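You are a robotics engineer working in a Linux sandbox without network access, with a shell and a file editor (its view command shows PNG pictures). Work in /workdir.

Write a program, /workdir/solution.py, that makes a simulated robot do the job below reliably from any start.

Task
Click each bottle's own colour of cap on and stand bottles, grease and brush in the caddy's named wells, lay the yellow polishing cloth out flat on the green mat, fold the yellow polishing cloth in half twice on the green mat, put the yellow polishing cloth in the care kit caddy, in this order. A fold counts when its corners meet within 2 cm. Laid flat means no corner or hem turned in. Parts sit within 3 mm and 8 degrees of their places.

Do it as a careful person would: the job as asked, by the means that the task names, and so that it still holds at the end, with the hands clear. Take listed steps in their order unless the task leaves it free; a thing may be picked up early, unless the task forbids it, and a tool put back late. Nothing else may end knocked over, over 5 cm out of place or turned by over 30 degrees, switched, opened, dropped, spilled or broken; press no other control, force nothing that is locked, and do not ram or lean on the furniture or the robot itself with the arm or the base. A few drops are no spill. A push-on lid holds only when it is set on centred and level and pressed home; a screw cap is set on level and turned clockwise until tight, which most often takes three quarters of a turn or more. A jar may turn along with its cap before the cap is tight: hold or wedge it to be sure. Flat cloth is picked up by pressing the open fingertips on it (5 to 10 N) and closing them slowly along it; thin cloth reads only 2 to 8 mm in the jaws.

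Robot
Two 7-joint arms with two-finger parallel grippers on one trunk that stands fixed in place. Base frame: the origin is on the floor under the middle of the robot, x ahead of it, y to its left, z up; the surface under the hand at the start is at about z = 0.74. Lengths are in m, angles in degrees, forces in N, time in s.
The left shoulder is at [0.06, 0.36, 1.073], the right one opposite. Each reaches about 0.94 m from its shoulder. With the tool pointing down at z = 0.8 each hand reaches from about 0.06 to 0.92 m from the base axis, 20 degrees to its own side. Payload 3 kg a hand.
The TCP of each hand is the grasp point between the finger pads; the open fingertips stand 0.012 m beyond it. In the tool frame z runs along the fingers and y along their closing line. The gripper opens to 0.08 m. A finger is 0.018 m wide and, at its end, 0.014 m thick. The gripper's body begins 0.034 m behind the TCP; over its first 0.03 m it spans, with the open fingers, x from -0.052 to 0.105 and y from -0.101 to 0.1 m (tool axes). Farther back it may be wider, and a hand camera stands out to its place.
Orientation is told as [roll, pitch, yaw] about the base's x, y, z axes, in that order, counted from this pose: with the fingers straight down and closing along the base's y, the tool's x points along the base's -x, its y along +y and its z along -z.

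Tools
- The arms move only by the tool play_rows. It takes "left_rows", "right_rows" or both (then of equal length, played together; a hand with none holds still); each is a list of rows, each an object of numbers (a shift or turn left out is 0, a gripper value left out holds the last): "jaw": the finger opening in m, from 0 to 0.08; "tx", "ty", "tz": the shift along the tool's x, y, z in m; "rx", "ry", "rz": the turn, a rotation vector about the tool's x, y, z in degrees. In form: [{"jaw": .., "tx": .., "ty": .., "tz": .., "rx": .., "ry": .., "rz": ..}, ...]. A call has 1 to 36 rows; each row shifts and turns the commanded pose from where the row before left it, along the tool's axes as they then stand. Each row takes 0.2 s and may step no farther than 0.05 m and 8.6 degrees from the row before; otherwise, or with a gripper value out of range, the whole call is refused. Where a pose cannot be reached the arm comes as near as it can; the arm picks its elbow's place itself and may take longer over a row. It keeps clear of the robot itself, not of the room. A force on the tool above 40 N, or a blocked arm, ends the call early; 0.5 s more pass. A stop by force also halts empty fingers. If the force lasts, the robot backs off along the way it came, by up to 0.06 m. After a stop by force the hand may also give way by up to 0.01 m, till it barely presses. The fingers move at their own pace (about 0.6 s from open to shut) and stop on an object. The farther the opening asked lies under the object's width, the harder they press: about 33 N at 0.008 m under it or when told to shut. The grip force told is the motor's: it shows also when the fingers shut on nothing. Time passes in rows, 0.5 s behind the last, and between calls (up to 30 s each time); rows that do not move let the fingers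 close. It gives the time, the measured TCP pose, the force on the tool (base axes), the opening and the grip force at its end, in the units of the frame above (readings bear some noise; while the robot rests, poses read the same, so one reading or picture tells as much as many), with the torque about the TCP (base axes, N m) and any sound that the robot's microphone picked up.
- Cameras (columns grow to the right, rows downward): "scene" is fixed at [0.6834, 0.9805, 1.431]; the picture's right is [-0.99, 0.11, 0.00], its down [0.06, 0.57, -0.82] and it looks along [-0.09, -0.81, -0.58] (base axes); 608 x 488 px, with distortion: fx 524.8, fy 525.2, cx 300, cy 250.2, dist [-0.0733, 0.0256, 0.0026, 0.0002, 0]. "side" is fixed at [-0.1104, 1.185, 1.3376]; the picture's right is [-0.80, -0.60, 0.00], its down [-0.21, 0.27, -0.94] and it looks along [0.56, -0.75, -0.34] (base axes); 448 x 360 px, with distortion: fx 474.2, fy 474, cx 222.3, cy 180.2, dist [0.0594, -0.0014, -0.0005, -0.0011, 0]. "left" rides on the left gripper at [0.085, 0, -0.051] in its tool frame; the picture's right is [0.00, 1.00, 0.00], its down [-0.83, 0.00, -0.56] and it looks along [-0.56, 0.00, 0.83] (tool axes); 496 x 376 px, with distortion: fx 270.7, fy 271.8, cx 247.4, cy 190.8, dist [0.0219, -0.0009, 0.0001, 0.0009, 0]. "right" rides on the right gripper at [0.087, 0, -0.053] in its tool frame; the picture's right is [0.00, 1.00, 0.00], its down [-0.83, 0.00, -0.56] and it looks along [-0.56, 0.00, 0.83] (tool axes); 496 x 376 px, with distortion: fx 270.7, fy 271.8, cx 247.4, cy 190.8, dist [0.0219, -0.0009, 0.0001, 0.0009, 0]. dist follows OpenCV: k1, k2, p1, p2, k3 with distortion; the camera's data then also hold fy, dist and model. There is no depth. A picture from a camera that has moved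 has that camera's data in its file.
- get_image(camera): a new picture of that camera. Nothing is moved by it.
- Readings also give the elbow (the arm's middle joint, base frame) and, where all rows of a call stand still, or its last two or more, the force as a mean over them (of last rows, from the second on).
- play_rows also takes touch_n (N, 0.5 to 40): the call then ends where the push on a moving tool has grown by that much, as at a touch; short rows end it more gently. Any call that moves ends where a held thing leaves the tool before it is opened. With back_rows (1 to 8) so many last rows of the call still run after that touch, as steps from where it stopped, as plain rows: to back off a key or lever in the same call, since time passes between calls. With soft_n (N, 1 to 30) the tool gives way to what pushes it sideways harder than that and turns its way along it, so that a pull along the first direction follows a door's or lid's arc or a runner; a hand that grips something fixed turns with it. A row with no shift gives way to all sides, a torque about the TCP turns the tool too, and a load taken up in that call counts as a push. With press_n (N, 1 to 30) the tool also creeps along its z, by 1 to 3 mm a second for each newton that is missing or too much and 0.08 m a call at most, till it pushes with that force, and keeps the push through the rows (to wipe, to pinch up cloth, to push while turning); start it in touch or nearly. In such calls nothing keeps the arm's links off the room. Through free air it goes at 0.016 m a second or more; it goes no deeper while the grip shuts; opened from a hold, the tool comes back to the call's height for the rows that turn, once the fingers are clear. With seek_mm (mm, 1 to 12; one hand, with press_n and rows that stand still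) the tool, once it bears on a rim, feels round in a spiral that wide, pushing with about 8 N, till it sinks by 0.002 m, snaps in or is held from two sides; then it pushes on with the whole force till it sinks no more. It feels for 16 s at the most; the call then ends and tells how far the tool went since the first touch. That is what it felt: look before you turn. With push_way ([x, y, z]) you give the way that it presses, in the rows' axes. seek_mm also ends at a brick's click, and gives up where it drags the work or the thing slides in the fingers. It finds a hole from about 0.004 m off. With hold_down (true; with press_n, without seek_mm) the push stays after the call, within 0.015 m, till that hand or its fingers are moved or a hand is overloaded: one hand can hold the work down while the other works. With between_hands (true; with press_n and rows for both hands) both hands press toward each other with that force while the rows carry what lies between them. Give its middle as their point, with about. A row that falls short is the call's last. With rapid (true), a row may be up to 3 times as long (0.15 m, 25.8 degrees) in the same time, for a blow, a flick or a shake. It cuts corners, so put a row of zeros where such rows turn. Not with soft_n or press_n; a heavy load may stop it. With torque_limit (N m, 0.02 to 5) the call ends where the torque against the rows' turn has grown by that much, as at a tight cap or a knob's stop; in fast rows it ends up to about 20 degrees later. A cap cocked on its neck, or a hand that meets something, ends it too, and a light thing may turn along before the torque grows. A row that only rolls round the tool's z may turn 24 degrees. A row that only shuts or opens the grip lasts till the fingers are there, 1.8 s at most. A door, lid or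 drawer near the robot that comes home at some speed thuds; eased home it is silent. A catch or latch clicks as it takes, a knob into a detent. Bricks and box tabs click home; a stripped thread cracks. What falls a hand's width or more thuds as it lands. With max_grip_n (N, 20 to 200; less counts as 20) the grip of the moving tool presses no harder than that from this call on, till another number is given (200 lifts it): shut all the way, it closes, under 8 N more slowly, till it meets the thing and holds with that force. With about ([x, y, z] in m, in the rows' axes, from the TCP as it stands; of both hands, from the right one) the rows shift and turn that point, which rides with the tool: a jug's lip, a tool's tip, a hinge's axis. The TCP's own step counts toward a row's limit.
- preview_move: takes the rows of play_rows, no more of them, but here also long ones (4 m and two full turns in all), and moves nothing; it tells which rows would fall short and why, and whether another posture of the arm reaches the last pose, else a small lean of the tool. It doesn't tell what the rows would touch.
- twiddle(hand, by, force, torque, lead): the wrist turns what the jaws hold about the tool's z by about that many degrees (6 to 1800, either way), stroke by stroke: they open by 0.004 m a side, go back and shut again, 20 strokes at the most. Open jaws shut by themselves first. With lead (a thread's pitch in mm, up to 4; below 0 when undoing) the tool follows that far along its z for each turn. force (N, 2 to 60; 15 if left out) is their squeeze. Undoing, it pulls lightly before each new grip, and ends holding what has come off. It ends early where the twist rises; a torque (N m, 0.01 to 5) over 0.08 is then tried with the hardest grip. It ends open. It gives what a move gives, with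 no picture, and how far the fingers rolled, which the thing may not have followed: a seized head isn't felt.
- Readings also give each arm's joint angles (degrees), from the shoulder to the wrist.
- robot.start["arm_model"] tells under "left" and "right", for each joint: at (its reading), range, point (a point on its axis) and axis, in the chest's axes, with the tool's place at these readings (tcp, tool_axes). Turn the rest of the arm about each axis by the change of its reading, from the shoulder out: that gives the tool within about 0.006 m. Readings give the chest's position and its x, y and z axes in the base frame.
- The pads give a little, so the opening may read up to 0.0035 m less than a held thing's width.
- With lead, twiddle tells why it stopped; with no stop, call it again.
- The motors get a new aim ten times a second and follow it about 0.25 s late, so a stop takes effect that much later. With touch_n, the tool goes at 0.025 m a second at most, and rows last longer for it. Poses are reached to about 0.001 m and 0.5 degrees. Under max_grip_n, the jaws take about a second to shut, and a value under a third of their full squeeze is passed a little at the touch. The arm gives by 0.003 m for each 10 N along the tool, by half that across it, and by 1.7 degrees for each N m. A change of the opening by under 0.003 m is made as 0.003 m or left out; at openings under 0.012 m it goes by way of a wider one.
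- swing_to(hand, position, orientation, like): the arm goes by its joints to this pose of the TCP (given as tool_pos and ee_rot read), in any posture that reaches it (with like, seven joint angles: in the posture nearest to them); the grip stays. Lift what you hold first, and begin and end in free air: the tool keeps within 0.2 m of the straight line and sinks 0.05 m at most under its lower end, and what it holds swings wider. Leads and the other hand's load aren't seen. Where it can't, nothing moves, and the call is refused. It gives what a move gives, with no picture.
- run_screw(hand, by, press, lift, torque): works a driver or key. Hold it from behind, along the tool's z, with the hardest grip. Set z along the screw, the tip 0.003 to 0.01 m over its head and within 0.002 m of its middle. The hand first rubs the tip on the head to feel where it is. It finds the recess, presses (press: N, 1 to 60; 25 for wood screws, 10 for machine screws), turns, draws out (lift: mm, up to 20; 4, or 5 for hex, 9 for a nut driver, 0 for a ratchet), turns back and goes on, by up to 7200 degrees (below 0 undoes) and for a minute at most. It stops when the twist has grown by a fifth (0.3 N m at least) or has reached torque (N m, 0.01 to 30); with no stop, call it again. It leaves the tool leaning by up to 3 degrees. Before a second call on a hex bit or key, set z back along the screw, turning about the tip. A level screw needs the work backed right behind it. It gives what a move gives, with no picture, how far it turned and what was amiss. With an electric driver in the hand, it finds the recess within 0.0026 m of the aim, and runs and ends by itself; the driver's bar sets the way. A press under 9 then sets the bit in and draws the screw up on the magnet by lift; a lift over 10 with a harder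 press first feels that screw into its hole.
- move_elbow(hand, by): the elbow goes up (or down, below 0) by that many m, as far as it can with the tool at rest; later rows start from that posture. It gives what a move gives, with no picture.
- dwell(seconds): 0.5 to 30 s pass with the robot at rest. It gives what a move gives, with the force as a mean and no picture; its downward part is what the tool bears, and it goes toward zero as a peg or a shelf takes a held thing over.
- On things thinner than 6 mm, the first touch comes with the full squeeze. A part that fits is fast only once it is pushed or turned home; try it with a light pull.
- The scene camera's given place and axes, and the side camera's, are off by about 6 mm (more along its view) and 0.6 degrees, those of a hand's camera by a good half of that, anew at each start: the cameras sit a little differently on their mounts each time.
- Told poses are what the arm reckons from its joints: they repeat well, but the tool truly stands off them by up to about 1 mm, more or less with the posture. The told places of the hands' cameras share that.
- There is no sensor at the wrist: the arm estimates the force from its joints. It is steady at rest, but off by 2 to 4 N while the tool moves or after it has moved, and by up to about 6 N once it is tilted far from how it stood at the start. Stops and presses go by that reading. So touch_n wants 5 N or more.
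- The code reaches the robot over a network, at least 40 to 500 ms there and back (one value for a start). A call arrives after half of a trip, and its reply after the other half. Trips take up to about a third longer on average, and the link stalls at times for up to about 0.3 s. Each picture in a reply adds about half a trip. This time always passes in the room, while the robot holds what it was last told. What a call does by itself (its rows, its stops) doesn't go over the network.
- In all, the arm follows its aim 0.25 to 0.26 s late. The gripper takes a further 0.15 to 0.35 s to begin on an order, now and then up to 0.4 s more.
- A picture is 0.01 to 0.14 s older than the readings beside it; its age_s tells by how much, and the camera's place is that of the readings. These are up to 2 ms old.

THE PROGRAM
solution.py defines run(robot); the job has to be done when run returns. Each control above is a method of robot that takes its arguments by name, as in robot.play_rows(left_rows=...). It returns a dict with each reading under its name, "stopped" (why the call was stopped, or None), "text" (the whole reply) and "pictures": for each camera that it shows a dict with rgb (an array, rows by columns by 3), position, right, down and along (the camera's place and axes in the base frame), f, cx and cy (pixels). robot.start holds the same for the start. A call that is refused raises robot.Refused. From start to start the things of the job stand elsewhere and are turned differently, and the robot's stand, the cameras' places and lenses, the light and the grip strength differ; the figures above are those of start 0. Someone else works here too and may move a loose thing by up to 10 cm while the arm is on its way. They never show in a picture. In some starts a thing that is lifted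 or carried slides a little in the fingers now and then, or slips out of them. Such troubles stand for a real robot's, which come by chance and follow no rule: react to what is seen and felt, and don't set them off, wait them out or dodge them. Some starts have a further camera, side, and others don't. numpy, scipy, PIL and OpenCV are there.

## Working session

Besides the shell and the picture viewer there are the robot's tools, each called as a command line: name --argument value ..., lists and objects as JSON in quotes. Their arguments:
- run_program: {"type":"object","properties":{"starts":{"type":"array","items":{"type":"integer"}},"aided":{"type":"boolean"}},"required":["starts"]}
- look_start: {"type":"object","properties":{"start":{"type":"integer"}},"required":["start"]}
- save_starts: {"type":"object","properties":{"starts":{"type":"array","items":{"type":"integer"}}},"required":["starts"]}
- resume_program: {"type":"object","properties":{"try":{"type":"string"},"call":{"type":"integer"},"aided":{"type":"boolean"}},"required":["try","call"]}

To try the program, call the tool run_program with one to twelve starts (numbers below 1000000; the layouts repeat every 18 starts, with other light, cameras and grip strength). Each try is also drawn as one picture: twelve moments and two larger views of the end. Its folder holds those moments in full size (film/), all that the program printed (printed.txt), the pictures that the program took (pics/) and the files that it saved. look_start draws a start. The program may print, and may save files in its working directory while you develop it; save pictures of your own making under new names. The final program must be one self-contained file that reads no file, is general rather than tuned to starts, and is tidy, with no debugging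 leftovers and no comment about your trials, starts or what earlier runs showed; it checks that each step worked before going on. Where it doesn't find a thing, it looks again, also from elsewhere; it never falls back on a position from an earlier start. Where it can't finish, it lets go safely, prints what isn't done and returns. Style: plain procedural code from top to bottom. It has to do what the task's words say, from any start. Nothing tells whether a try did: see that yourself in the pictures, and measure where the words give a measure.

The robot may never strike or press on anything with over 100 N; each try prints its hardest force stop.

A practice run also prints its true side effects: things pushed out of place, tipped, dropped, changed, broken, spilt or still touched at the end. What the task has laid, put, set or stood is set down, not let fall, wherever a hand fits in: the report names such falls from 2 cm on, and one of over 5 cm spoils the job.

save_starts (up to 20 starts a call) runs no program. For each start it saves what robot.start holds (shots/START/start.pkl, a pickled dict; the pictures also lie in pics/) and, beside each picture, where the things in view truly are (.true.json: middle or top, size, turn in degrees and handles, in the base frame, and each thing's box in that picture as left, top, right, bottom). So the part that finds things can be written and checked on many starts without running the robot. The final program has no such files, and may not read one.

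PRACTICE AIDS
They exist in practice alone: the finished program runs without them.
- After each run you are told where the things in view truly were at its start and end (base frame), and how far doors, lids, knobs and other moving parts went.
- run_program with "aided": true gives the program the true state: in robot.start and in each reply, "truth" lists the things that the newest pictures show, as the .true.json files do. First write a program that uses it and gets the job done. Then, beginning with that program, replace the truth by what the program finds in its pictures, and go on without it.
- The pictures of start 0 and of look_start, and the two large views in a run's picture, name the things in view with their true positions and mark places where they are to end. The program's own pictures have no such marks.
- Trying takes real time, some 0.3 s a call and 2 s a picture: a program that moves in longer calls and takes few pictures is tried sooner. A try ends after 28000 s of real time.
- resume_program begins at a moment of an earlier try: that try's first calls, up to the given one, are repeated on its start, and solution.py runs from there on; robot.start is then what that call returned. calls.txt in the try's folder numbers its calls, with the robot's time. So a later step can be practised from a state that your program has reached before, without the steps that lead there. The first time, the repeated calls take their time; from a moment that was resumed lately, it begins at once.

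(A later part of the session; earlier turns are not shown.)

```bash
cd /workdir; cat src/p2_vision.py
```

```text
# ---------------------------------------------------------------- pictures

def prepared(picture, camera):
    """A picture with its camera's pose as arrays, its colour maps, and the pixels that no finger hides."""
    view = {'camera': camera, 'rgb': balanced(picture['rgb'].astype(np.float32)),
            'told': (np.array(picture['position']), np.array([picture[name] for name in ('right', 'down', 'along')])),
            'lens': np.array([[picture['f'], 0, picture['cx']], [0, picture.get('fy', picture['f']), picture['cy']], [0, 0, 1]]),
            'dist': np.array(picture.get('dist', np.zeros(5)), float)}
    view = mounted(view, mounts.get(camera, np.zeros(6)))
    view.update(colour_maps(view['rgb']), free=np.ones(view['rgb'].shape[:2], np.float32))
    if camera in HANDS:
        pose = measured_pose(camera)
        for box in hand_boxes(width(camera))[len(HAND_BOXES):]:
            view = hiding(view, box_corners(pose, [box]))
    return view


def hiding(view, points, margin=4):
    """The view without the patch that some points span."""
    free, hull = view['free'].copy(), cv2.convexHull(project(view, points).astype(np.int32))
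    cv2.polylines(cv2.fillConvexPoly(free, hull, 0.0), [hull], True, 0.0, 2 * margin)
    return {**view, 'free': free}


def mounted(view, mount):
    """The view with its camera shifted (mm) and turned (degrees) in its own axes."""
    point, axes = view['told']
    turn = Rotation.from_rotvec(mount[3:], degrees=True).as_matrix()
    return {**view, 'at': point + mount[:3] @ axes / 1000, 'axes': turn.T @ axes}


def look(camera):
    return prepared(call('get_image', camera=camera)['pictures'][camera], camera)


def ramp(value, low, high):
    return np.clip((value - low) / (high - low), 0, 1).astype(np.float32)


def balanced(rgb):
    """The picture without the colour cast that its grey things show."""
    pixels = rgb[::4, ::4].reshape(-1, 3)
    top = pixels.max(axis=1)
    grey = (top > 50) & (top < 240) & (pixels.min(axis=1) > 0.68 * top) & (pixels @ [-0.5, 1, -0.5] < 0.07 * top)
    if grey.sum() < 200:
        return rgb
    cast = np.median(pixels[grey] / pixels[grey].mean(axis=1, keepdims=True), axis=0)
    glare = ramp(rgb.min(axis=2, keepdims=True), 225, 250)
    return rgb / (cast + glare * (cast.min() - cast))


def colour_maps(rgb):
    """For each colour of the job, how surely each pixel has it (0 to 1)."""
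    r, g, b = cv2.GaussianBlur(rgb, (0, 0), 0.7).transpose(2, 0, 1)
    top, low = np.maximum(np.maximum(r, g), b) + 10, np.minimum(np.minimum(r, g), b)
    redness = (r - g) / np.maximum(r - b, 1)
    warm = ramp((r - b) / top, 0.25, 0.45)
    greenness = g - (r + b) / 2
    greenish = ramp(greenness / top, 0.07, 0.13) * ramp((g - np.maximum(r, b)) / top, 0.0, 0.06)
    of_mat = greenness[(greenish > 0.9) & (greenness < 0.22 * top)]
    glaring = ramp(greenness / (np.percentile(of_mat, 80) if len(of_mat) > 3000 else 20), 1.25, 1.55)
    return {'blue': ramp((b - np.maximum(r, 0.9 * g)) / np.minimum(top, 150), 0.14, 0.32), 'mat': greenish,
            'green': greenish * np.maximum(ramp(greenness / top, 0.235, 0.3), glaring),
            'yellow': warm * ramp(redness, 0.46, 0.41) * ramp((g - b) / top, 0.22, 0.32),
            'wood': warm * ramp(redness, 0.36, 0.41) * ramp(redness, 0.64, 0.58),
            'orange': warm * ramp(redness, 0.58, 0.64),
            'grey': ramp((top - 10 - low) / top, 0.3, 0.2), 'light': np.log(low + 10),
            'cream': np.log(low + 10) + 1.5 * np.clip(np.log((r + 10) / (b + 10)), -0.1, 0.1)}


def project(view, points):
    local = (np.asarray(points, float) - view['at']) @ view['axes'].T
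    x, y = np.moveaxis(local[..., :2] / np.maximum(local[..., 2:], 1e-3), -1, 0)
    k1, k2, p1, p2, k3 = view['dist']
    r2 = np.minimum(x * x + y * y, 4.0)
    gain = 1 + k1 * r2 + k2 * r2 ** 2 + k3 * r2 ** 3
    bent = np.stack([x * gain + 2 * p1 * x * y + p2 * (r2 + 2 * x * x), y * gain + p1 * (r2 + 2 * y * y) + 2 * p2 * x * y], -1)
    return np.clip(bent * np.diag(view['lens'])[:2] + view['lens'][:2, 2], -2000, 2000)


def on_level(view, pixels, z):
    """Where the rays through some pixels meet the level z."""
    flat = cv2.undistortPoints(np.asarray(pixels, float).reshape(-1, 1, 2), view['lens'], view['dist']).reshape(-1, 2)
    rays = np.column_stack([flat, np.ones(len(flat))]) @ view['axes']
    return view['at'][:2] + rays[:, :2] * (np.reshape(z, (-1, 1)) - view['at'][2]) / np.minimum(rays[:, 2:], -1e-3)


def make_grid(middle, yaw, half_length, half_width, cell):
    """Level points in rows and columns; the columns advance along the yaw."""
    along, across = (np.arange(-round(half / cell), round(half / cell) + 1) * cell for half in (half_length, half_width))
    return middle[:2] + along[None, :, None] * heading(yaw) + across[:, None, None] * heading(yaw + 90)


def grid_points(grid, cells):
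    return grid[0, 0] + np.asarray(cells, float) @ np.array([grid[0, 1] - grid[0, 0], grid[1, 0] - grid[0, 0]])


def grid_cells(grid, points):
    return (points - grid[0, 0]) @ np.linalg.inv(np.array([grid[0, 1] - grid[0, 0], grid[1, 0] - grid[0, 0]]))


def from_above(view, grid, z, *names):
    """The named maps of a view as they would look from straight above, if all lay on the level z."""
    pixels = project(view, np.dstack([grid, np.full(grid.shape[:2], z)])).astype(np.float32)
    return [cv2.remap(view[name], pixels, None, cv2.INTER_LINEAR) for name in names]


def disc(radius):
    return cv2.getStructuringElement(cv2.MORPH_ELLIPSE, (2 * radius + 1, 2 * radius + 1))


def blobs(mask, least=1):
    """The connected patches of a mask, largest first, each as its cells (column, row)."""
    count, labels, stats, _ = cv2.connectedComponentsWithStats(mask.astype(np.uint8))
    order = [k for k in 1 + np.argsort(-stats[1:count, cv2.CC_STAT_AREA]) if stats[k, cv2.CC_STAT_AREA] >= least]
    return [np.argwhere(labels == k)[:, ::-1] for k in order[:40]]


def rectangle(points):
    """Middle, yaw of the long side, length and breadth of the least rectangle round some points."""
    middle, (a, b), yaw = cv2.minAreaRect((points * 1000).astype(np.float32))
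    return np.array(middle) / 1000, yaw if a >= b else yaw + 90, max(a, b) / 1000, min(a, b) / 1000


# ---------------------------------------------------------------- finding the mat, the wall and the caddy

def find_mat(views):
    """The mat's middle and the yaw of its long side, pointing away from the robot; None if it isn't seen."""
    grid = make_grid(np.array([0.65, 0.0]), 0, 0.6, 1.0, 0.004)
    best = None
    for view in views:
        green = cv2.morphologyEx((from_above(view, grid, MAT_TOP, 'mat')[0] > 0.5).astype(np.uint8), cv2.MORPH_OPEN, disc(7))
        for cells in blobs(green, 3000)[:1]:
            middle, yaw, length, breadth = rectangle(grid_points(grid, cells))
            error = abs(length - MAT_SIZE[0]) + abs(breadth - MAT_SIZE[1]) + (0 if view['camera'] in HANDS else 0.015)
            yaw = angle_of(middle) + wrap(yaw - angle_of(middle), 180)
            if error < 0.12 and (best is None or error < best[0]):
                best = error, middle + (MAT_SIZE[0] - length) / 2 * heading(yaw), yaw
    return best and best[1:]


def find_wall(views):
    """The v of the bench's back edge: the first long step in brightness behind the mat."""
    grid = make_grid(bench_point(-0.1, -0.55), world['mat_yaw'], 0.4, 0.2, 0.004)
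    edges = []
    for view in views:
        light, free, grey = from_above(view, grid, TABLE, 'light', 'free', 'grey')
        clear = cv2.erode((free * grey > 0.5).astype(np.uint8), disc(3)) > 0
        steps = np.where(clear, cv2.Sobel(cv2.GaussianBlur(light, (0, 0), 1.5), -1, 0, 1) / 8, np.nan)
        profile = np.array([abs(np.nanmedian(row)) if np.isfinite(row).sum() > 30 else 0.0 for row in steps])
        strong = np.flatnonzero(profile > max(0.012, 0.5 * profile.max()))
        if len(strong):
            edges.append(bench_coords(grid[strong[-1], 0])[1] - 0.005)
    return float(np.median(edges)) if edges else None


def find_words(view, middle, reach):
    """White words on a dark ground near a point: for each its pixel, its place and its length."""
    grid = make_grid(middle, 0, reach, reach, 0.0006)
    light, free, grey = from_above(view, grid, CADDY_TOP, 'light', 'free', 'grey')
    ground = cv2.morphologyEx(cv2.GaussianBlur(light, (0, 0), 1.0), cv2.MORPH_OPEN, disc(12))
    shine = np.clip(np.exp(light - ground) - 1.2, 0, None) * (grey > 0.3)
    letters = (shine > np.maximum(0.3, 0.3 * cv2.dilate(shine, disc(8)))).astype(np.uint8)
    inside = cv2.erode((free > 0.5).astype(np.uint8), disc(4))
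    words = []
    for cells in blobs(cv2.morphologyEx(letters, cv2.MORPH_CLOSE, disc(4)), 300):
        place, yaw, length, breadth = rectangle(grid_points(grid, cells))
        if 0.018 < length < 0.07 and 0.005 < breadth < 0.018 and inside[cells[:, 1], cells[:, 0]].all():
            place = grid_points(grid, cells.mean(axis=0))
            words.append({'pixel': project(view, at_height(place, CADDY_TOP)), 'yaw': yaw, 'length': length, 'breadth': breadth})
    return words


def caddy_points(caddy, local):
    """Points of the caddy (u along its row of wells, v toward its tray) in the base frame."""
    return caddy[:2] + np.asarray(local)[..., :2] @ np.array([heading(caddy[2]), heading(caddy[2] + 90)])


def find_caddy(view, near, reach=0.25):
    """The caddy's x, y and yaw from its labels, with the pairs (label, pixel) behind them; or None."""
    words = find_words(view, near, reach)
    pairs = [(k, word, on_level(view, word['pixel'], label[2])[0]) for word in words for k, label in enumerate(LABELS)
             if abs(word['length'] - label[3]) < 0.003 and abs(word['breadth'] - label[4]) < 0.003]
    best = None
    for (k1, word1, at1), (k2, word2, at2) in itertools.combinations(pairs, 2):
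        if k1 == k2 or abs(distance(at1, at2) - distance(LABELS[k1], LABELS[k2])) > 0.004:
            continue
        yaw = angle_of(at2 - at1) - angle_of(LABELS[k2] - LABELS[k1])
        caddy = np.array([*(at1 - caddy_points([0, 0, yaw], LABELS[k1])), yaw])
        agree = [(k, word, at) for k, word, at in pairs
                 if distance(at, caddy_points(caddy, LABELS[k])) < 0.005 and abs(wrap(word['yaw'] - yaw, 180)) < 12]
        score = len(agree) - 50 * sum(abs(word['length'] - LABELS[k, 3]) for k, word, _ in agree)
        if 'caddy' in world:
            score += 0.8 * (abs(wrap(yaw - world['caddy'][2])) < 40)
        if score > 2.4 and (best is None or score > best[0]):
            best = score, caddy, agree
    if best is None:
        return None
    _, caddy, agree = best
    labels, places = LABELS[[k for k, _, _ in agree]], np.array([at for _, _, at in agree])
    caddy = least_squares(lambda guess: 1000 * (caddy_points(guess, labels) - places).ravel(), caddy, loss='soft_l1').x
    return caddy, [(k, word['pixel']) for k, word, _ in agree]


def fit_mount(sightings, caddy):
    """How a hand's camera sits on its mount, from several views of the labels; also the mean miss in mm."""
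    def misses(unknown):
        found = [1000 * (on_level(mounted(view, unknown[:6]), [pixel for _, pixel in seen], LABELS[[k for k, _ in seen], 2])
                         - caddy_points(unknown[6:] * [0.001, 0.001, 1], LABELS[[k for k, _ in seen]])).ravel()
                 for view, seen in sightings]
        return np.concatenate(found + [0.3 * unknown[:6] / [3, 3, 3, 0.35, 0.35, 0.35]])
    fit = least_squares(misses, np.concatenate([np.zeros(6), caddy * [1000, 1000, 1]]), loss='soft_l1', f_scale=0.4)
    return fit.x[:6], np.abs(fit.fun[:-6]).mean()


# ---------------------------------------------------------------- finding the parts

def outline(name, section, yaw):
    """Points round a stretch of a part, given as pairs of height and radius, about the middle of its foot."""
    if name == 'brush':
        flat = np.array([[a, b] for a in np.linspace(-0.03, 0.03, 7) for b in (-0.01, 0.01)]) @ np.array([heading(yaw), heading(yaw + 90)])
        return np.array([[*point, z] for z, _ in section for point in flat])
    return np.array([[*(radius * heading(angle)), z] for z, radius in section for angle in range(0, 360, 15)])


def stencil(view, grid, level, name, foot, yaw):
    """Weights that add up to 1 where the part's colour should show and to -1 on a band round the part."""
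    canvas = np.zeros(grid.shape[:2], np.uint8)
    for coloured, section in sections(name):
        rays = foot + outline(name, section, yaw) - view['at']
        cells = grid_cells(grid, view['at'][:2] + rays[:, :2] * (level - view['at'][2]) / rays[:, 2:])
        cv2.fillConvexPoly(canvas, cv2.convexHull(np.round(cells * 16).astype(np.int32)), 2 if coloured else 1, shift=4)
    band = (cv2.dilate(canvas, disc(round(0.004 / distance(grid[0, 0], grid[0, 1])))) > 0) & (canvas == 0)
    return ((canvas == 2) / max((canvas == 2).sum(), 1) - band / max(band.sum(), 1)).astype(np.float32)


def sections(name):
    """A part's stretches from the foot up, each with whether it bears the part's colour."""
    part = PARTS[name]
    if world['capped'].get(name):
        return part['sections'] + [(True, [(part['seat'], CAP_RADIUS), (part['seat'] + CAP_HEIGHT, CAP_RADIUS)])]
    return part['sections']


def skin(name, foot, yaw):
    """Points all over a part."""
    profile = np.array([level for _, section in sections(name) for level in section])
    heights = np.linspace(0, profile[-1, 0], 12)
    return foot + outline(name, np.column_stack([heights, np.interp(heights, *profile[np.argsort(profile[:, 0])].T)]), yaw)


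def part_height(name):
    return sections(name)[-1][1][-1][0]


def fit_lid(view, foot, reach, cell):
    """Seeks the grease tub's pale round lid by its edge. Gives how well it fits (0 to 1), the foot and a yaw."""
    radius, level = grip_width('grease') / 2, foot[2] + part_height('grease')
    grid = make_grid(foot, 0, reach + radius + 0.004, reach + radius + 0.004, cell)
    cream, free, grey = from_above(view, grid, level, 'cream', 'free', 'grey')
    blur = max(0.8 * cell, (view['at'][2] - level) / view['lens'][0, 0])
    slopes = np.array(np.gradient(cv2.GaussianBlur(cream, (0, 0), blur / cell), cell))[::-1]
    slopes *= cv2.erode(free, disc(1 + round(2 * blur / cell))) / np.hypot(np.linalg.norm(slopes, axis=0), 0.02 / blur)
    offsets = make_grid(np.zeros(2), 0, radius + 0.004, radius + 0.004, cell).transpose(2, 0, 1)
    spans = np.linalg.norm(offsets, axis=0) + 1e-9
    ring, inside = np.exp(-0.5 * ((spans - radius) / blur) ** 2), spans < radius - 0.002
    scores = sum(cv2.matchTemplate(slope.astype(np.float32), (-offset / spans * ring / ring.sum()).astype(np.float32), cv2.TM_CCORR)
                 for slope, offset in zip(slopes, offsets))
    scores *= ramp(cv2.matchTemplate(grey, (inside / inside.sum()).astype(np.float32), cv2.TM_CCORR), 0.4, 0.7)
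    near_best = np.clip(scores - scores.max() + 0.03, 0, None)
    row, column = (np.average(index, weights=near_best) - size // 2 for index, size in zip(np.indices(scores.shape), scores.shape))
    return float(scores.max()), foot + [column * cell, row * cell, 0], 0.0


def fit_part(view, name, foot, yaw=0.0, reach=0.008, cell=0.0005):
    """Slides a part's stencil over a view. Gives how well it fits at best (0 to 1), the foot and the yaw."""
    if name == 'grease':
        return fit_lid(view, foot, reach, cell)
    level = foot[2] + 0.8 * part_height(name)
    slant = distance(foot, view['at']) / max(view['at'][2] - foot[2] - part_height(name), 0.03)
    half = 0.045 + part_height(name) * min(slant, 1.5)
    yaws = yaw + np.arange(-6.0, 6.1, 1.0) if name == 'brush' else [0.0]
    for _ in range(2):
        grid = make_grid(foot, 0, half + reach, half + reach, cell)
        colour, free = from_above(view, grid, level, PARTS[name]['colour'], 'free')
        margin = round(reach / cell)
        inner = grid[margin:-margin, margin:-margin]
        scores = np.array([cv2.matchTemplate(colour * free, stencil(view, inner, level, name, foot, turn), cv2.TM_CCORR)
                           for turn in yaws])
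        near_best = np.clip(scores - scores.max() + 0.01, 0, None)
        turn, row, column = (np.average(index, weights=near_best) for index in np.indices(scores.shape))
        foot, yaw = foot + [(column - margin) * cell, (row - margin) * cell, 0], float(np.interp(turn, range(len(yaws)), yaws))
        reach, yaws = 4 * cell, yaw + np.arange(-2.0, 2.1, 0.5) if name == 'brush' else [0.0]
    return float(scores.max()), foot, yaw


def view_middle(view):
    """The point of the bench in the middle of what a hand's camera sees past the fingers."""
    return on_level(view, [[view['lens'][0, 2], 0.35 * len(view['free'])]], TABLE)[0]


def find_part(view, name):
    """The best fit of a part in a view; None if it isn't there."""
    if name == 'grease':
        guesses = [fit_lid(view, at_height(view_middle(view), TABLE), 0.33, 0.002)[1:]]
    else:
        mask = cv2.morphologyEx((view[PARTS[name]['colour']] * view['free'] > 0.5).astype(np.uint8), cv2.MORPH_OPEN, disc(1))
        level = TABLE + 0.8 * PARTS[name].get('seat', part_height(name))
        boxes = [rectangle(on_level(view, pixels, level)) for pixels in blobs(mask, 25)]
        guesses = [(middle, yaw) for middle, yaw, length, _ in boxes if length < 0.13]
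    fits = [fit_part(view, name, at_height(middle, floor_at(middle)), yaw, 0.02, 0.001) for middle, yaw in guesses if on_bench(middle)]
    fits = [fit_part(view, name, at_height(foot, floor_at(foot)), yaw, 0.003) for score, foot, yaw in fits if score > 0.4]
    best = max(fits, key=lambda fit: fit[0], default=None)
    if best and name == 'grease':
        expected = name in world['parts'] and distance(best[1], world['parts'][name][0]) < 0.015
        return best if best[0] > (0.72 if expected else 0.82) else None
    return best if best and best[0] > 0.55 else None


def on_bench(point, beyond=0.05):
    u, v = bench_coords(point)
    return -0.7 < u < 0.25 and world['wall'] < v < MAT_SIZE[1] / 2 + beyond


def caddy_coords(points):
    caddy = world['caddy']
    return (np.asarray(points)[..., :2] - caddy[:2]) @ np.array([heading(caddy[2]), heading(caddy[2] + 90)]).T


def floor_at(point):
    """The height of what a part would stand on at a point."""
    if 'caddy' in world and (np.abs(caddy_coords(point)) < CADDY_SIZE / 2).all():
        return CADDY_FLOOR
    return MAT_TOP if (np.abs(bench_coords(point)) < MAT_SIZE / 2).all() else TABLE


# ---------------------------------------------------------------- finding the cloth

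def find_cloth(view, level=CLOTH_LEVEL):
    """The cloth's outline (anticlockwise, a point every 2 mm), its area, middle and corners; None if it isn't seen."""
    grid = make_grid(view_middle(view), 0, 0.4, 0.4, 0.001)
    yellow, free = from_above(view, grid, level, 'yellow', 'free')
    mask = cv2.morphologyEx((yellow * free > 0.5).astype(np.uint8), cv2.MORPH_CLOSE, disc(1))
    contours = cv2.findContours(cv2.morphologyEx(mask, cv2.MORPH_OPEN, disc(1)), cv2.RETR_EXTERNAL, cv2.CHAIN_APPROX_NONE)[0]
    contour = max(contours, key=cv2.contourArea, default=None)
    if contour is None or cv2.contourArea(contour) < 2000:
        return None
    cells = contour[::1 if cv2.contourArea(contour, True) > 0 else -1, 0].astype(float)
    cells = np.mean([np.roll(cells, k, axis=0) for k in (-1, 0, 1)], axis=0)
    way = np.cumsum(np.linalg.norm(cells - np.roll(cells, 1, axis=0), axis=1))
    cells = np.column_stack([np.interp(np.arange(0, way[-1], 2), way, axis, period=way[-1]) for axis in cells.T])
    clear = cv2.erode((free > 0.5).astype(np.uint8), disc(4), borderValue=0)[tuple(np.round(cells).astype(int).T[::-1])] > 0
    moments, points = cv2.moments(contour), grid_points(grid, cells)
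    return {'outline': points, 'whole': clear.all(), 'area': moments['m00'] * 1e-6, 'corners': find_corners(points, clear),
            'middle': grid_points(grid, [moments['m10'] / moments['m00'], moments['m01'] / moments['m00']])}


def fit_line(points):
    """A point of the line through some points, its direction from the first to the last, and their scatter round it."""
    _, spread, axes = np.linalg.svd(points - points.mean(axis=0))
    return points.mean(axis=0), axes[0] * np.sign(axes[0] @ (points[-1] - points[0])), spread[1] / np.sqrt(len(points))


def find_corners(outline, clear):
    """The tips of an outline, each with how much it looks like a corner of the cloth itself: square, sharp and straight."""
    ahead, behind = ((np.roll(outline, k, axis=0) - outline).T for k in (-8, 8))
    angles = (angle_of(behind) - angle_of(ahead)) % 360
    corners = []
    for k in np.flatnonzero((angles < 145) & (angles <= np.min([np.roll(angles, k) for k in range(-7, 8)], axis=0))):
        if clear[np.arange(k - 8, k + 9) % len(clear)].all():
            (a, first, bent_a), (b, second, bent_b) = (fit_line(outline[(k + way * np.arange(2, 14)) % len(outline)]) for way in (1, -1))
            angle = (angle_of(second) - angle_of(first)) % 360
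            meet = a + first * np.linalg.lstsq(np.column_stack([first, -second]), b - a, rcond=None)[0][0]
            blunt = np.linalg.norm(outline - meet, axis=1).min()
            flaws = ((angle - 90) / 22) ** 2 + (max(blunt - 0.0012, 0) / 0.002) ** 2 + ((bent_a + bent_b) / 0.0015) ** 2
            corners.append({'at': meet if blunt < 0.004 else outline[k], 'inward': heading(angle_of(first) + angle / 2),
                            'quality': float(np.exp(-flaws / 2)), 'index': k})
    return corners


def hem_flaws(cloth, a, b):
    """How little the outline, going anticlockwise from one tip to another, looks like one whole hem; under 5 it does."""
    line, outline = angle_of(b['at'] - a['at']), np.roll(cloth['outline'], -a['index'], axis=0)
    bend = np.abs((outline[:(b['index'] - a['index']) % len(outline)] - a['at']) @ heading(line + 90)).max()
    skews = wrap(np.array([angle_of(a['inward']) - 45, angle_of(b['inward']) - 135]) - line)
    return ((distance(a['at'], b['at']) - SIDE) / 0.012) ** 2 + (bend / 0.016) ** 2 + ((skews / 16) ** 2).sum() + 2 - a['quality'] - b['quality']


def tip_of(outline, near, outward, reach, pull=0.0):
    """The point of an outline, within a reach of some place, that lies farthest in a direction; None if there is none.

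    With some pull, the point of a straight stretch is the one abreast of the place.
    """
    points = outline[np.linalg.norm(outline - near, axis=1) < reach]
    return points[(points @ outward - pull * np.abs((points - near) @ [-outward[1], outward[0]])).argmax()] if len(points) else None


def corner_again(view, corner, eye):
    """Where a corner lies that was first seen from an eye. It may stand up from the mat, so it is sought along that first ray."""
    cloth, foot, options = find_cloth(view), at_height(corner['at'], CLOTH_LEVEL), []
    for rise in np.arange(0.0, 0.04, 0.002) if cloth else ():
        place = on_level(view, project(view, foot + rise * (eye - foot) / (eye - foot)[2]), CLOTH_LEVEL)[0]
        tip = tip_of(cloth['outline'], place, -corner['inward'], 0.015, 0.4)
        if tip is not None:
            options.append((distance(tip, place) + 0.15 * rise, on_level(view, project(view, at_height(tip, CLOTH_LEVEL)), CLOTH_LEVEL + rise)[0]))
    if not options:
        raise Trouble('the cloth is not where it was seen')
    return cheapest(options)[1]


def box_tips(cloth):
    """The four corners, anticlockwise, of a cloth that is roughly a rectangle; the first two share a short side."""
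    middle, yaw, _, _ = rectangle(cloth['outline'])
    return [{'at': tip_of(cloth['outline'], middle, heading(angle), 1.0), 'inward': -heading(angle)} for angle in yaw + np.arange(-45, 270, 90)]
```

```bash
cd /workdir; cat src/p3_parts.py src/p5_run.py
```

```text
# ---------------------------------------------------------------- looking about

def viewpoint(hand, target, span, yaws=range(-90, 91, 30), tilts=(-20, -10, 0, 10, 20, 30)):
    """The cost and the pose of a hand whose camera looks at a point from a span away; None if there is none."""
    options = []
    for turn, tilt in itertools.product(yaws, tilts):
        axes = tool_axes(tilted(target, bearing(hand, target) + turn, tilt))
        pose = tilted(target - axes @ (span * SIGHT_LINE + CAMERA_AT), bearing(hand, target) + turn, tilt)
        if can_reach(hand, pose) and distance(pose, shoulder(hand)) > 0.25 and room_gap(pose) > 0.03 and unhindered(hand, pose):
            options.append(((tilt - tilts[0]) / 20 + abs(turn) / 60 + 2 * distance(pose, shoulder(hand)), pose))
    return cheapest(options)


def look_at(target, span, hands=HANDS, **choices):
    """Takes a picture of a point with the hand that does it most easily."""
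    options = [(option, hand) for hand in hands for option in [viewpoint(hand, target, span, **choices)] if option]
    if not options:
        raise Trouble('no camera can be brought over that place')
    (_, pose), hand = min(options, key=lambda option: option[0][0])
    travel(hand, pose, CARRY_Z if hand in world['held'] else TRAVEL_Z, jaw=None if hand in world['held'] else 0.08)
    return look(hand)


def note_heaps(view):
    """Keeps a height map of the crumpled fabric on the bench."""
    free, *colours = from_above(view, world['heap_grid'], TABLE + 0.02, 'free', *world['heaps'])
    seen = (free > 0.5) & (np.linalg.norm(world['heap_grid'] - view['at'][:2], axis=2) < 1.2 * (view['at'][2] - TABLE))
    for heights, colour in zip(world['heaps'].values(), colours):
        mask = cv2.morphologyEx((colour > 0.5).astype(np.uint8), cv2.MORPH_CLOSE, disc(2))
        mask = cv2.morphologyEx(mask, cv2.MORPH_OPEN, disc(1))
        heights[seen] = np.minimum(0.012 * cv2.distanceTransform(mask, cv2.DIST_L2, 3), 0.065)[seen]


def note_things(view, wanted=None):
    """Takes in where a view shows the caddy and the loose parts. Gives the names of those seen."""
    seen = set()
    if view['camera'] in world['held']:
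        view = hiding(view, skin(*held_part(view['camera'])), 8)
    found = find_caddy(view, view_middle(view), min(view['at'][2] - TABLE, 0.33))
    if found:
        world['caddy'] = found[0]
        world['parts'].update({name: well_place(name) for name in world['stowed']})
        seen.add('caddy')
    for name in PARTS:
        gone = name in world['stowed'] or name in [held[0] for held in world['held'].values()]
        if not gone and not world['capped'].get(name.removesuffix(' cap') if name.endswith(' cap') else None):
            fit = find_part(view, name)
            if fit and (fit[0] > 0.7 or name == wanted or name not in world['parts']):
                world['parts'][name] = fit[1:]
                seen.add(name)
        if name in world['parts'] and (name in seen or name in world['stowed']):
            view = hiding(view, skin(name, *world['parts'][name]))
    return seen


def search(*names):
    """Looks over the bench, from more and more places, till the named things have all been seen."""
    missing = set(names)
    hands = [hand for hand in HANDS if hand in world['held']] or HANDS
    for count, (u, v, span) in enumerate(LOOKOUTS):
        try:
            view = look_at(bench_point(u, v), span, hands)
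        except Trouble as trouble:
            print(f'Could not look at the bench from one place: {trouble}.')
            continue
        note_heaps(view)
        missing -= note_things(view)
        if not missing and (count or len(names) == 1):
            return
    raise Trouble('could not find the ' + ' or the '.join(sorted(missing)))


def calibrate(hand):
    """Learns how a hand's camera sits on its mount by looking at the caddy's labels from several sides."""
    sightings = []
    for turn, span in ((0, 0.27), (-70, 0.2), (-150, 0.24), (70, 0.2)):
        target = at_height(caddy_points(world['caddy'], (0.0, -0.035)), CADDY_TOP)
        turns = [(turn + slack) * (1 if hand == 'left' else -1) for slack in (0, 20, -20)]
        if viewpoint(hand, target, span, turns, (0, 10)):
            view = look_at(target, span, [hand], yaws=turns, tilts=(0, 10))
            found = find_caddy(view, target)
            if found:
                world['caddy'] = found[0]
                sightings.append((view, found[1]))
    mount, error = fit_mount(sightings, world['caddy']) if len(sightings) > 2 else (None, np.inf)
    if error > 0.7:
        raise Trouble('the views of the caddy do not agree')
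    mounts[hand] = mount


def clutter(*but):
    """Points on everything that stands on the bench, but for the named parts and heaps."""
    local = make_grid(np.zeros(2), 0, *CADDY_SIZE / 2, 0.009).reshape(-1, 2)
    local = local[np.abs(local - TRAY).max(axis=1) > 0.083]
    points = [np.column_stack([caddy_points(world['caddy'], local), np.full(len(local), CADDY_TOP)])]
    points += [skin(name, *place) for name, place in world['parts'].items() if name not in but]
    points += [np.dstack([world['heap_grid'], TABLE + heights])[heights > 0]
               for colour, heights in world['heaps'].items() if colour not in but]
    return np.concatenate(points)


# ---------------------------------------------------------------- handling the parts

def well_place(name):
    return at_height(caddy_points(world['caddy'], WELLS[name]), CADDY_FLOOR), world['caddy'][2] + 90


def seat_place(bottle):
    return world['parts'][bottle][0] + [0, 0, PARTS[bottle]['seat']], 0.0


def grip_height(name):
    """How far above its foot a part is gripped: a capped bottle by its cap, an open one under its shoulder."""
    if 'seat' in PARTS[name] and not world['capped'].get(name):
        return part_height(name) - 0.028
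    return 0.0345 if name in ('brush', 'grease') else part_height(name) - 0.003


def grip_width(name):
    return 2 * (CAP_RADIUS if world['capped'].get(name) else PARTS[name]['sections'][0][1][0][1])


def pose_for(hand, name, place, slack, tilts=(0,), but=()):
    """The cost and the pose of a hand that holds a part at a place, with some slack in its jaws; or None."""
    foot, yaw = place
    yaws = (yaw, yaw + 180) if name == 'brush' else world['mat_yaw'] + np.arange(0, 360, 10)
    heights = [world['held'][hand][1]] if hand in world['held'] else grip_height(name) + np.array([0.0, 0.0045])
    points, own = clutter(name, *but), skin(name, foot, yaw)
    return cheapest((cost + rank, pose) for rank, height in enumerate(heights)
                    for cost, pose in poses_at(hand, foot + [0, 0, height], yaws, grip_width(name) + slack, points, tilts, own))


def held_part(hand):
    """The name, foot and yaw of the part in a hand."""
    name, height = world['held'][hand][:2]
    return name, measured(hand)[0] - [0, 0, height], aims[hand][3]


def hover(hand, pose):
    travel(hand, make_pose(at_height(pose, CARRY_Z if hand in world['held'] else TRAVEL_Z - 0.02), pose[3], pose[4:]),
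           CARRY_Z if hand in world['held'] else TRAVEL_Z, jaw=None if hand in world['held'] else 0.06)


def aim_at(hand, wanted, plan):
    """Hovers over a planned pose and looks again, till the plan stands. Gives the pose and the last view."""
    for _ in range(4):
        option = plan()
        if option is None:
            raise Trouble(f'the {hand} hand has no way to the {wanted}')
        hover(hand, option[1])
        view = look(hand)
        note_heaps(hiding(view, skin(*held_part(hand)), 8) if hand in world['held'] else view)
        check_hold(hand)
        if wanted not in note_things(view, wanted):
            search(wanted)
            continue
        option = plan()
        if option and distance(option[1], aims[hand]) < 0.02 and abs(option[1][3] - aims[hand][3]) < 25:
            return option[1], view
    raise Trouble(f'the {wanted} is not where it was seen')


def check_hold(hand):
    if hand in world['held'] and abs(width(hand) - world['held'][hand][2]) > 0.004:
        raise Trouble(f"the {world['held'][hand][0]} has slipped")


def come_over(hand, pose, clear):
    move(hand, make_pose(at_height(pose, aims[hand][2]), pose[3], pose[4:]), shifted(pose, dz=clear), step=0.025)


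def lower(hand, pose, clear, beyond, force=5):
    """Goes down to some way above a pose, then on past it till something is touched. Gives how far above it that was."""
    come_over(hand, pose, clear)
    move(hand, shifted(pose, dz=-beyond), step=0.004, touch_n=force)
    return measured(hand)[0][2] - pose[2]


def pick(hand, name, tilts=(0,)):
    pose, _ = aim_at(hand, name, lambda: pose_for(hand, name, world['parts'][name], 0.016, tilts))
    foot = world['parts'][name][0]
    set_jaws([hand], grip_width(name) + 0.016)
    if lower(hand, pose, part_height(name) - grip_height(name) + TIP + 0.006, 0.0, 7) > 0.003:
        raise Trouble(f'the fingers met something over the {name}')
    set_jaws([hand], 0.0, max_grip_n=40)
    if abs(width(hand) - grip_width(name)) > 0.004:
        raise Trouble(f'the {name} is not in the fingers')
    world['held'][hand] = name, measured(hand)[0][2] - foot[2], width(hand), pose[4:] @ heading(pose[3])
    del world['parts'][name]
    move(hand, shifted(pose, dz=0.03), step=0.015)
    check_hold(hand)


def let_go(hand):
    """Opens the fingers a little and draws the hand straight up."""
    name, foot, yaw = held_part(hand)
    set_jaws([hand], min(width(hand) + 0.012, 0.08))
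    del world['held'][hand]
    if name in loose_parts():
        world['parts'][name] = foot, yaw
    move(hand, shifted(aims[hand], dz=0.03), lifted(hand, shifted(aims[hand], dz=0.03), TRAVEL_Z), step=0.025)


def free_spot(hand, name, tilt, for_hands):
    """A pose in which to set a part down with room round it, where the given hands can take it again."""
    spots = make_grid(bench_point(-0.18, -0.09), world['mat_yaw'], 0.2, 0.18, 0.02).reshape(-1, 2)
    points = clutter(name)
    room = np.array([np.linalg.norm(points[:, :2] - spot, axis=1).min() for spot in spots])
    far = np.array([max(distance(spot, shoulder(other)) for other in for_hands) for spot in spots])
    for spot in spots[np.argsort(3 * np.maximum(far - 0.76, 0) + 0.05 * far - np.minimum(room, 0.09))]:
        level = all(floor_at(spot + 0.025 * heading(angle)) == floor_at(spot) != CADDY_FLOOR for angle in range(0, 360, 45))
        option = level and pose_for(hand, name, (at_height(spot, floor_at(spot)), bearing(hand, spot)), 0.016, (tilt,))
        if option:
            return option[1]
    raise Trouble(f'there is no room for the {name}')


def set_down(hand, for_hands):
    name, _, _, tilt = world['held'][hand]
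    pose = free_spot(hand, name, tilt, for_hands)
    hover(hand, pose)
    check_hold(hand)
    lower(hand, pose, 0.02, 0.008)
    let_go(hand)


def hand_for(name, place, but=()):
    """The hand that can take a part to a place. Moves it, or a bottle in its way, if neither can as things stand."""
    for _ in range(4):
        takes = {hand: pose_for(hand, name, world['parts'][name], 0.016) for hand in HANDS}
        puts = {hand: pose_for(hand, name, place(), 0.012, but=but) for hand in HANDS}
        costs = {hand: takes[hand][0] + puts[hand][0] for hand in HANDS if takes[hand] and puts[hand]}
        if costs:
            return min(costs, key=costs.get)
        foot = world['parts'][name][0]
        near = [bottle for bottle in BOTTLES if bottle != name and bottle not in world['stowed']
                and distance(world['parts'][bottle][0], foot) < 0.1]
        if but and any(takes.values()):
            shift(but[0], [hand for hand in HANDS if takes[hand]][:1])
        elif near and not any(takes.values()):
            shift(min(near, key=lambda bottle: distance(world['parts'][bottle][0], foot)), ['left'])
        else:
            shift(name, [hand for hand in HANDS if puts[hand]][:1] or HANDS)
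    raise Trouble(f'no hand can take the {name} to its place')


def shift(name, for_hands):
    """Moves a part to a free spot within easy reach of the given hands."""
    tilts = (0, 10, -10, 20, -20, -30)
    takes = {hand: pose_for(hand, name, world['parts'][name], 0.016, tilts) for hand in HANDS}
    costs = {hand: takes[hand][0] + 2 * (hand not in for_hands) for hand in HANDS if takes[hand]}
    if not costs:
        raise Trouble(f'no hand can get at the {name}')
    hand = min(costs, key=costs.get)
    pick(hand, name, tilts)
    set_down(hand, for_hands)


def click_cap(bottle):
    cap = bottle + ' cap'
    hand = hand_for(cap, lambda: seat_place(bottle), [bottle])
    pick(hand, cap)
    pose, _ = aim_at(hand, bottle, lambda: pose_for(hand, cap, seat_place(bottle), 0.012, but=[bottle]))
    above = lower(hand, pose, 0.025, 0.004)
    if above > 0.006:
        raise Trouble(f'the {cap} stopped on the nozzle')
    if 'snap' not in readings['text']:
        move(hand, shifted(pose, dz=-0.01), step=0.002, touch_n=18)
    if 'snap' not in readings['text']:
        raise Trouble(f'the {cap} did not click')
    world['capped'][bottle] = True
    let_go(hand)


def into_well(hand, name):
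    """Lowers the held part into its well, feeling for it if the part meets the rim. Tells whether it is in."""
    depth = CADDY_TOP - CADDY_FLOOR
    pose, _ = aim_at(hand, 'caddy', lambda: pose_for(hand, name, well_place(name), 0.012))
    come_over(hand, pose, depth + (0.05 if name in ('brush', 'grease') else 0.02))
    note_things(look(hand))
    check_hold(hand)
    foot, yaw = well_place(name)
    pose = make_pose(at_height(foot, pose[2]), pose[3] + (name == 'brush') * wrap(yaw - pose[3], 180))
    come_over(hand, pose, depth + 0.008)
    if move(hand, shifted(pose, dz=depth - 0.005), step=0.0015, touch_n=5):
        call('play_rows', **{hand + '_rows': [{}] * 3}, press_n=7, seek_mm=4)
        aims[hand] = measured_pose(hand)
    move(hand, make_pose(at_height(aims[hand], pose[2] - 0.004), pose[3]), step=0.004, touch_n=6)
    return measured(hand)[0][2] < pose[2] + 0.006


def stand_in_well(name):
    hand = hand_for(name, lambda: well_place(name))
    pick(hand, name)
    if not any(into_well(hand, name) for _ in range(3)):
        raise Trouble(f'the {name} does not go into its well')
    let_go(hand)
    world['stowed'].add(name)
    view = look(hand)
    note_things(view)
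    score, foot, _ = fit_part(view, name, *well_place(name))
    if score < 0.45 or distance(foot, well_place(name)[0]) > 0.004:
        world['stowed'].remove(name)
        raise Trouble(f'the {name} does not stand in its well')


def back_off():
    """Parts the hands a little and raises them, the left one first, in case the arms hinder each other."""
    for hand in HANDS:
        try:
            move(hand, lifted(hand, shifted(aims[hand], *0.03 * unit((shoulder(hand) - shoulder(OTHER[hand]))[:2])), aims[hand][2] + 0.04), step=0.015)
        except Trouble as trouble:
            print(f'The {hand} arm could not back off: {trouble}.')


def recover():
    """After a mishap: sets down what is held, and brings the empty hands up."""
    aims.update({hand: measured_pose(hand) for hand in HANDS})
    put_cloth_down()
    for hand in HANDS:
        if hand in world['held']:
            set_jaws([hand], 0.0)
        if hand in world['held'] and width(hand) > 0.008:
            world['held'][hand] = (*world['held'][hand][:2], width(hand), world['held'][hand][3])
            set_down(hand, [hand])
        world['held'].pop(hand, None)
        if aims[hand][2] < TRAVEL_Z - 0.03:
            set_jaws([hand], min(width(hand) + 0.015, 0.08))
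            move(hand, lifted(hand, aims[hand], TRAVEL_Z), step=0.02)


# ---------------------------------------------------------------- the job

def find_bench():
    views = [prepared(picture, camera) for camera, picture in robot.start['pictures'].items()]
    for hand in (None, *HANDS):
        if hand:
            inward = 0.12 * heading(bearing(hand, aims[hand]))
            move(hand, shifted(aims[hand], *-inward, 0.05))
            views = [look(camera) for camera in robot.start['pictures']]
        mat = find_mat(views)
        if mat:
            world['mat'], world['mat_yaw'] = mat
            world['wall'] = find_wall(views)
            if world['wall']:
                world['heap_grid'] = make_grid(bench_point(-0.1, -0.15), world['mat_yaw'], 0.5, 0.36, 0.01)
                world['heaps'] = {colour: np.zeros(world['heap_grid'].shape[:2]) for colour in ('orange', 'yellow')}
                return
    raise Trouble('the mat and the bench are not to be seen')


def loose_parts():
    return [name for name in PARTS if name not in world['stowed'] and not (name.endswith(' cap') and world['capped'].get(name[:-4]))]


def make_safe():
    """Recovers from a mishap, also from one that happens meanwhile."""
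    for _ in range(3):
        try:
            return recover()
        except Trouble as trouble:
            print(f'While making things safe: {trouble}.')
            back_off()


def persist(step, *arguments):
    """Does a step; after a mishap it makes things safe, looks again and tries anew."""
    for attempt in range(TRIES):
        try:
            if attempt and loose_parts():
                search('caddy', *loose_parts())
            return step(*arguments)
        except Trouble as trouble:
            print(f'A step went wrong: {trouble}.')
            make_safe()
    raise Trouble('the same step went wrong too often')


def pack_cloth():
    persist(find_mat_closely)
    world['cloth'] = bench_point(*CLOTH_LOOKOUTS[0])[:2]
    if not any(persist(cloth_step) for _ in range(CLOTH_STEPS)):
        raise Trouble('the cloth would not lie as it should')


def undone():
    return ([f'cap the {bottle} bottle' for bottle in BOTTLES if not world['capped'].get(bottle)]
            + [f'stand the {name} in its well' for name in WELLS if name not in world['stowed']]
            + ['lay the cloth flat and fold it', 'fold the cloth again', 'put the cloth in the caddy'][len(world['spines']):])


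def run(the_robot):
    global robot
    robot = the_robot
    readings.update(robot.start)
    aims.update({hand: measured_pose(hand) for hand in HANDS})
    mounts.clear()
    world.clear()
    world.update({'shoulders': {hand: np.array(robot.start['arm_model'][hand]['point'][0]) for hand in HANDS}, 'parts': {}, 'held': {},
                  'capped': {}, 'stowed': set(), 'pinched': set(), 'leading': [], 'by hem': False, 'spines': []})
    try:
        find_bench()
        persist(search, 'caddy', *PARTS)
        for hand in HANDS:
            persist(calibrate, hand)
        for bottle in BOTTLES:
            persist(click_cap, bottle)
        for name in WELLS:
            persist(stand_in_well, name)
        pack_cloth()
    except Trouble as trouble:
        make_safe()
        print(f'Gave up, as {trouble}. Not done: ' + '; '.join(undone()) + '.')
```

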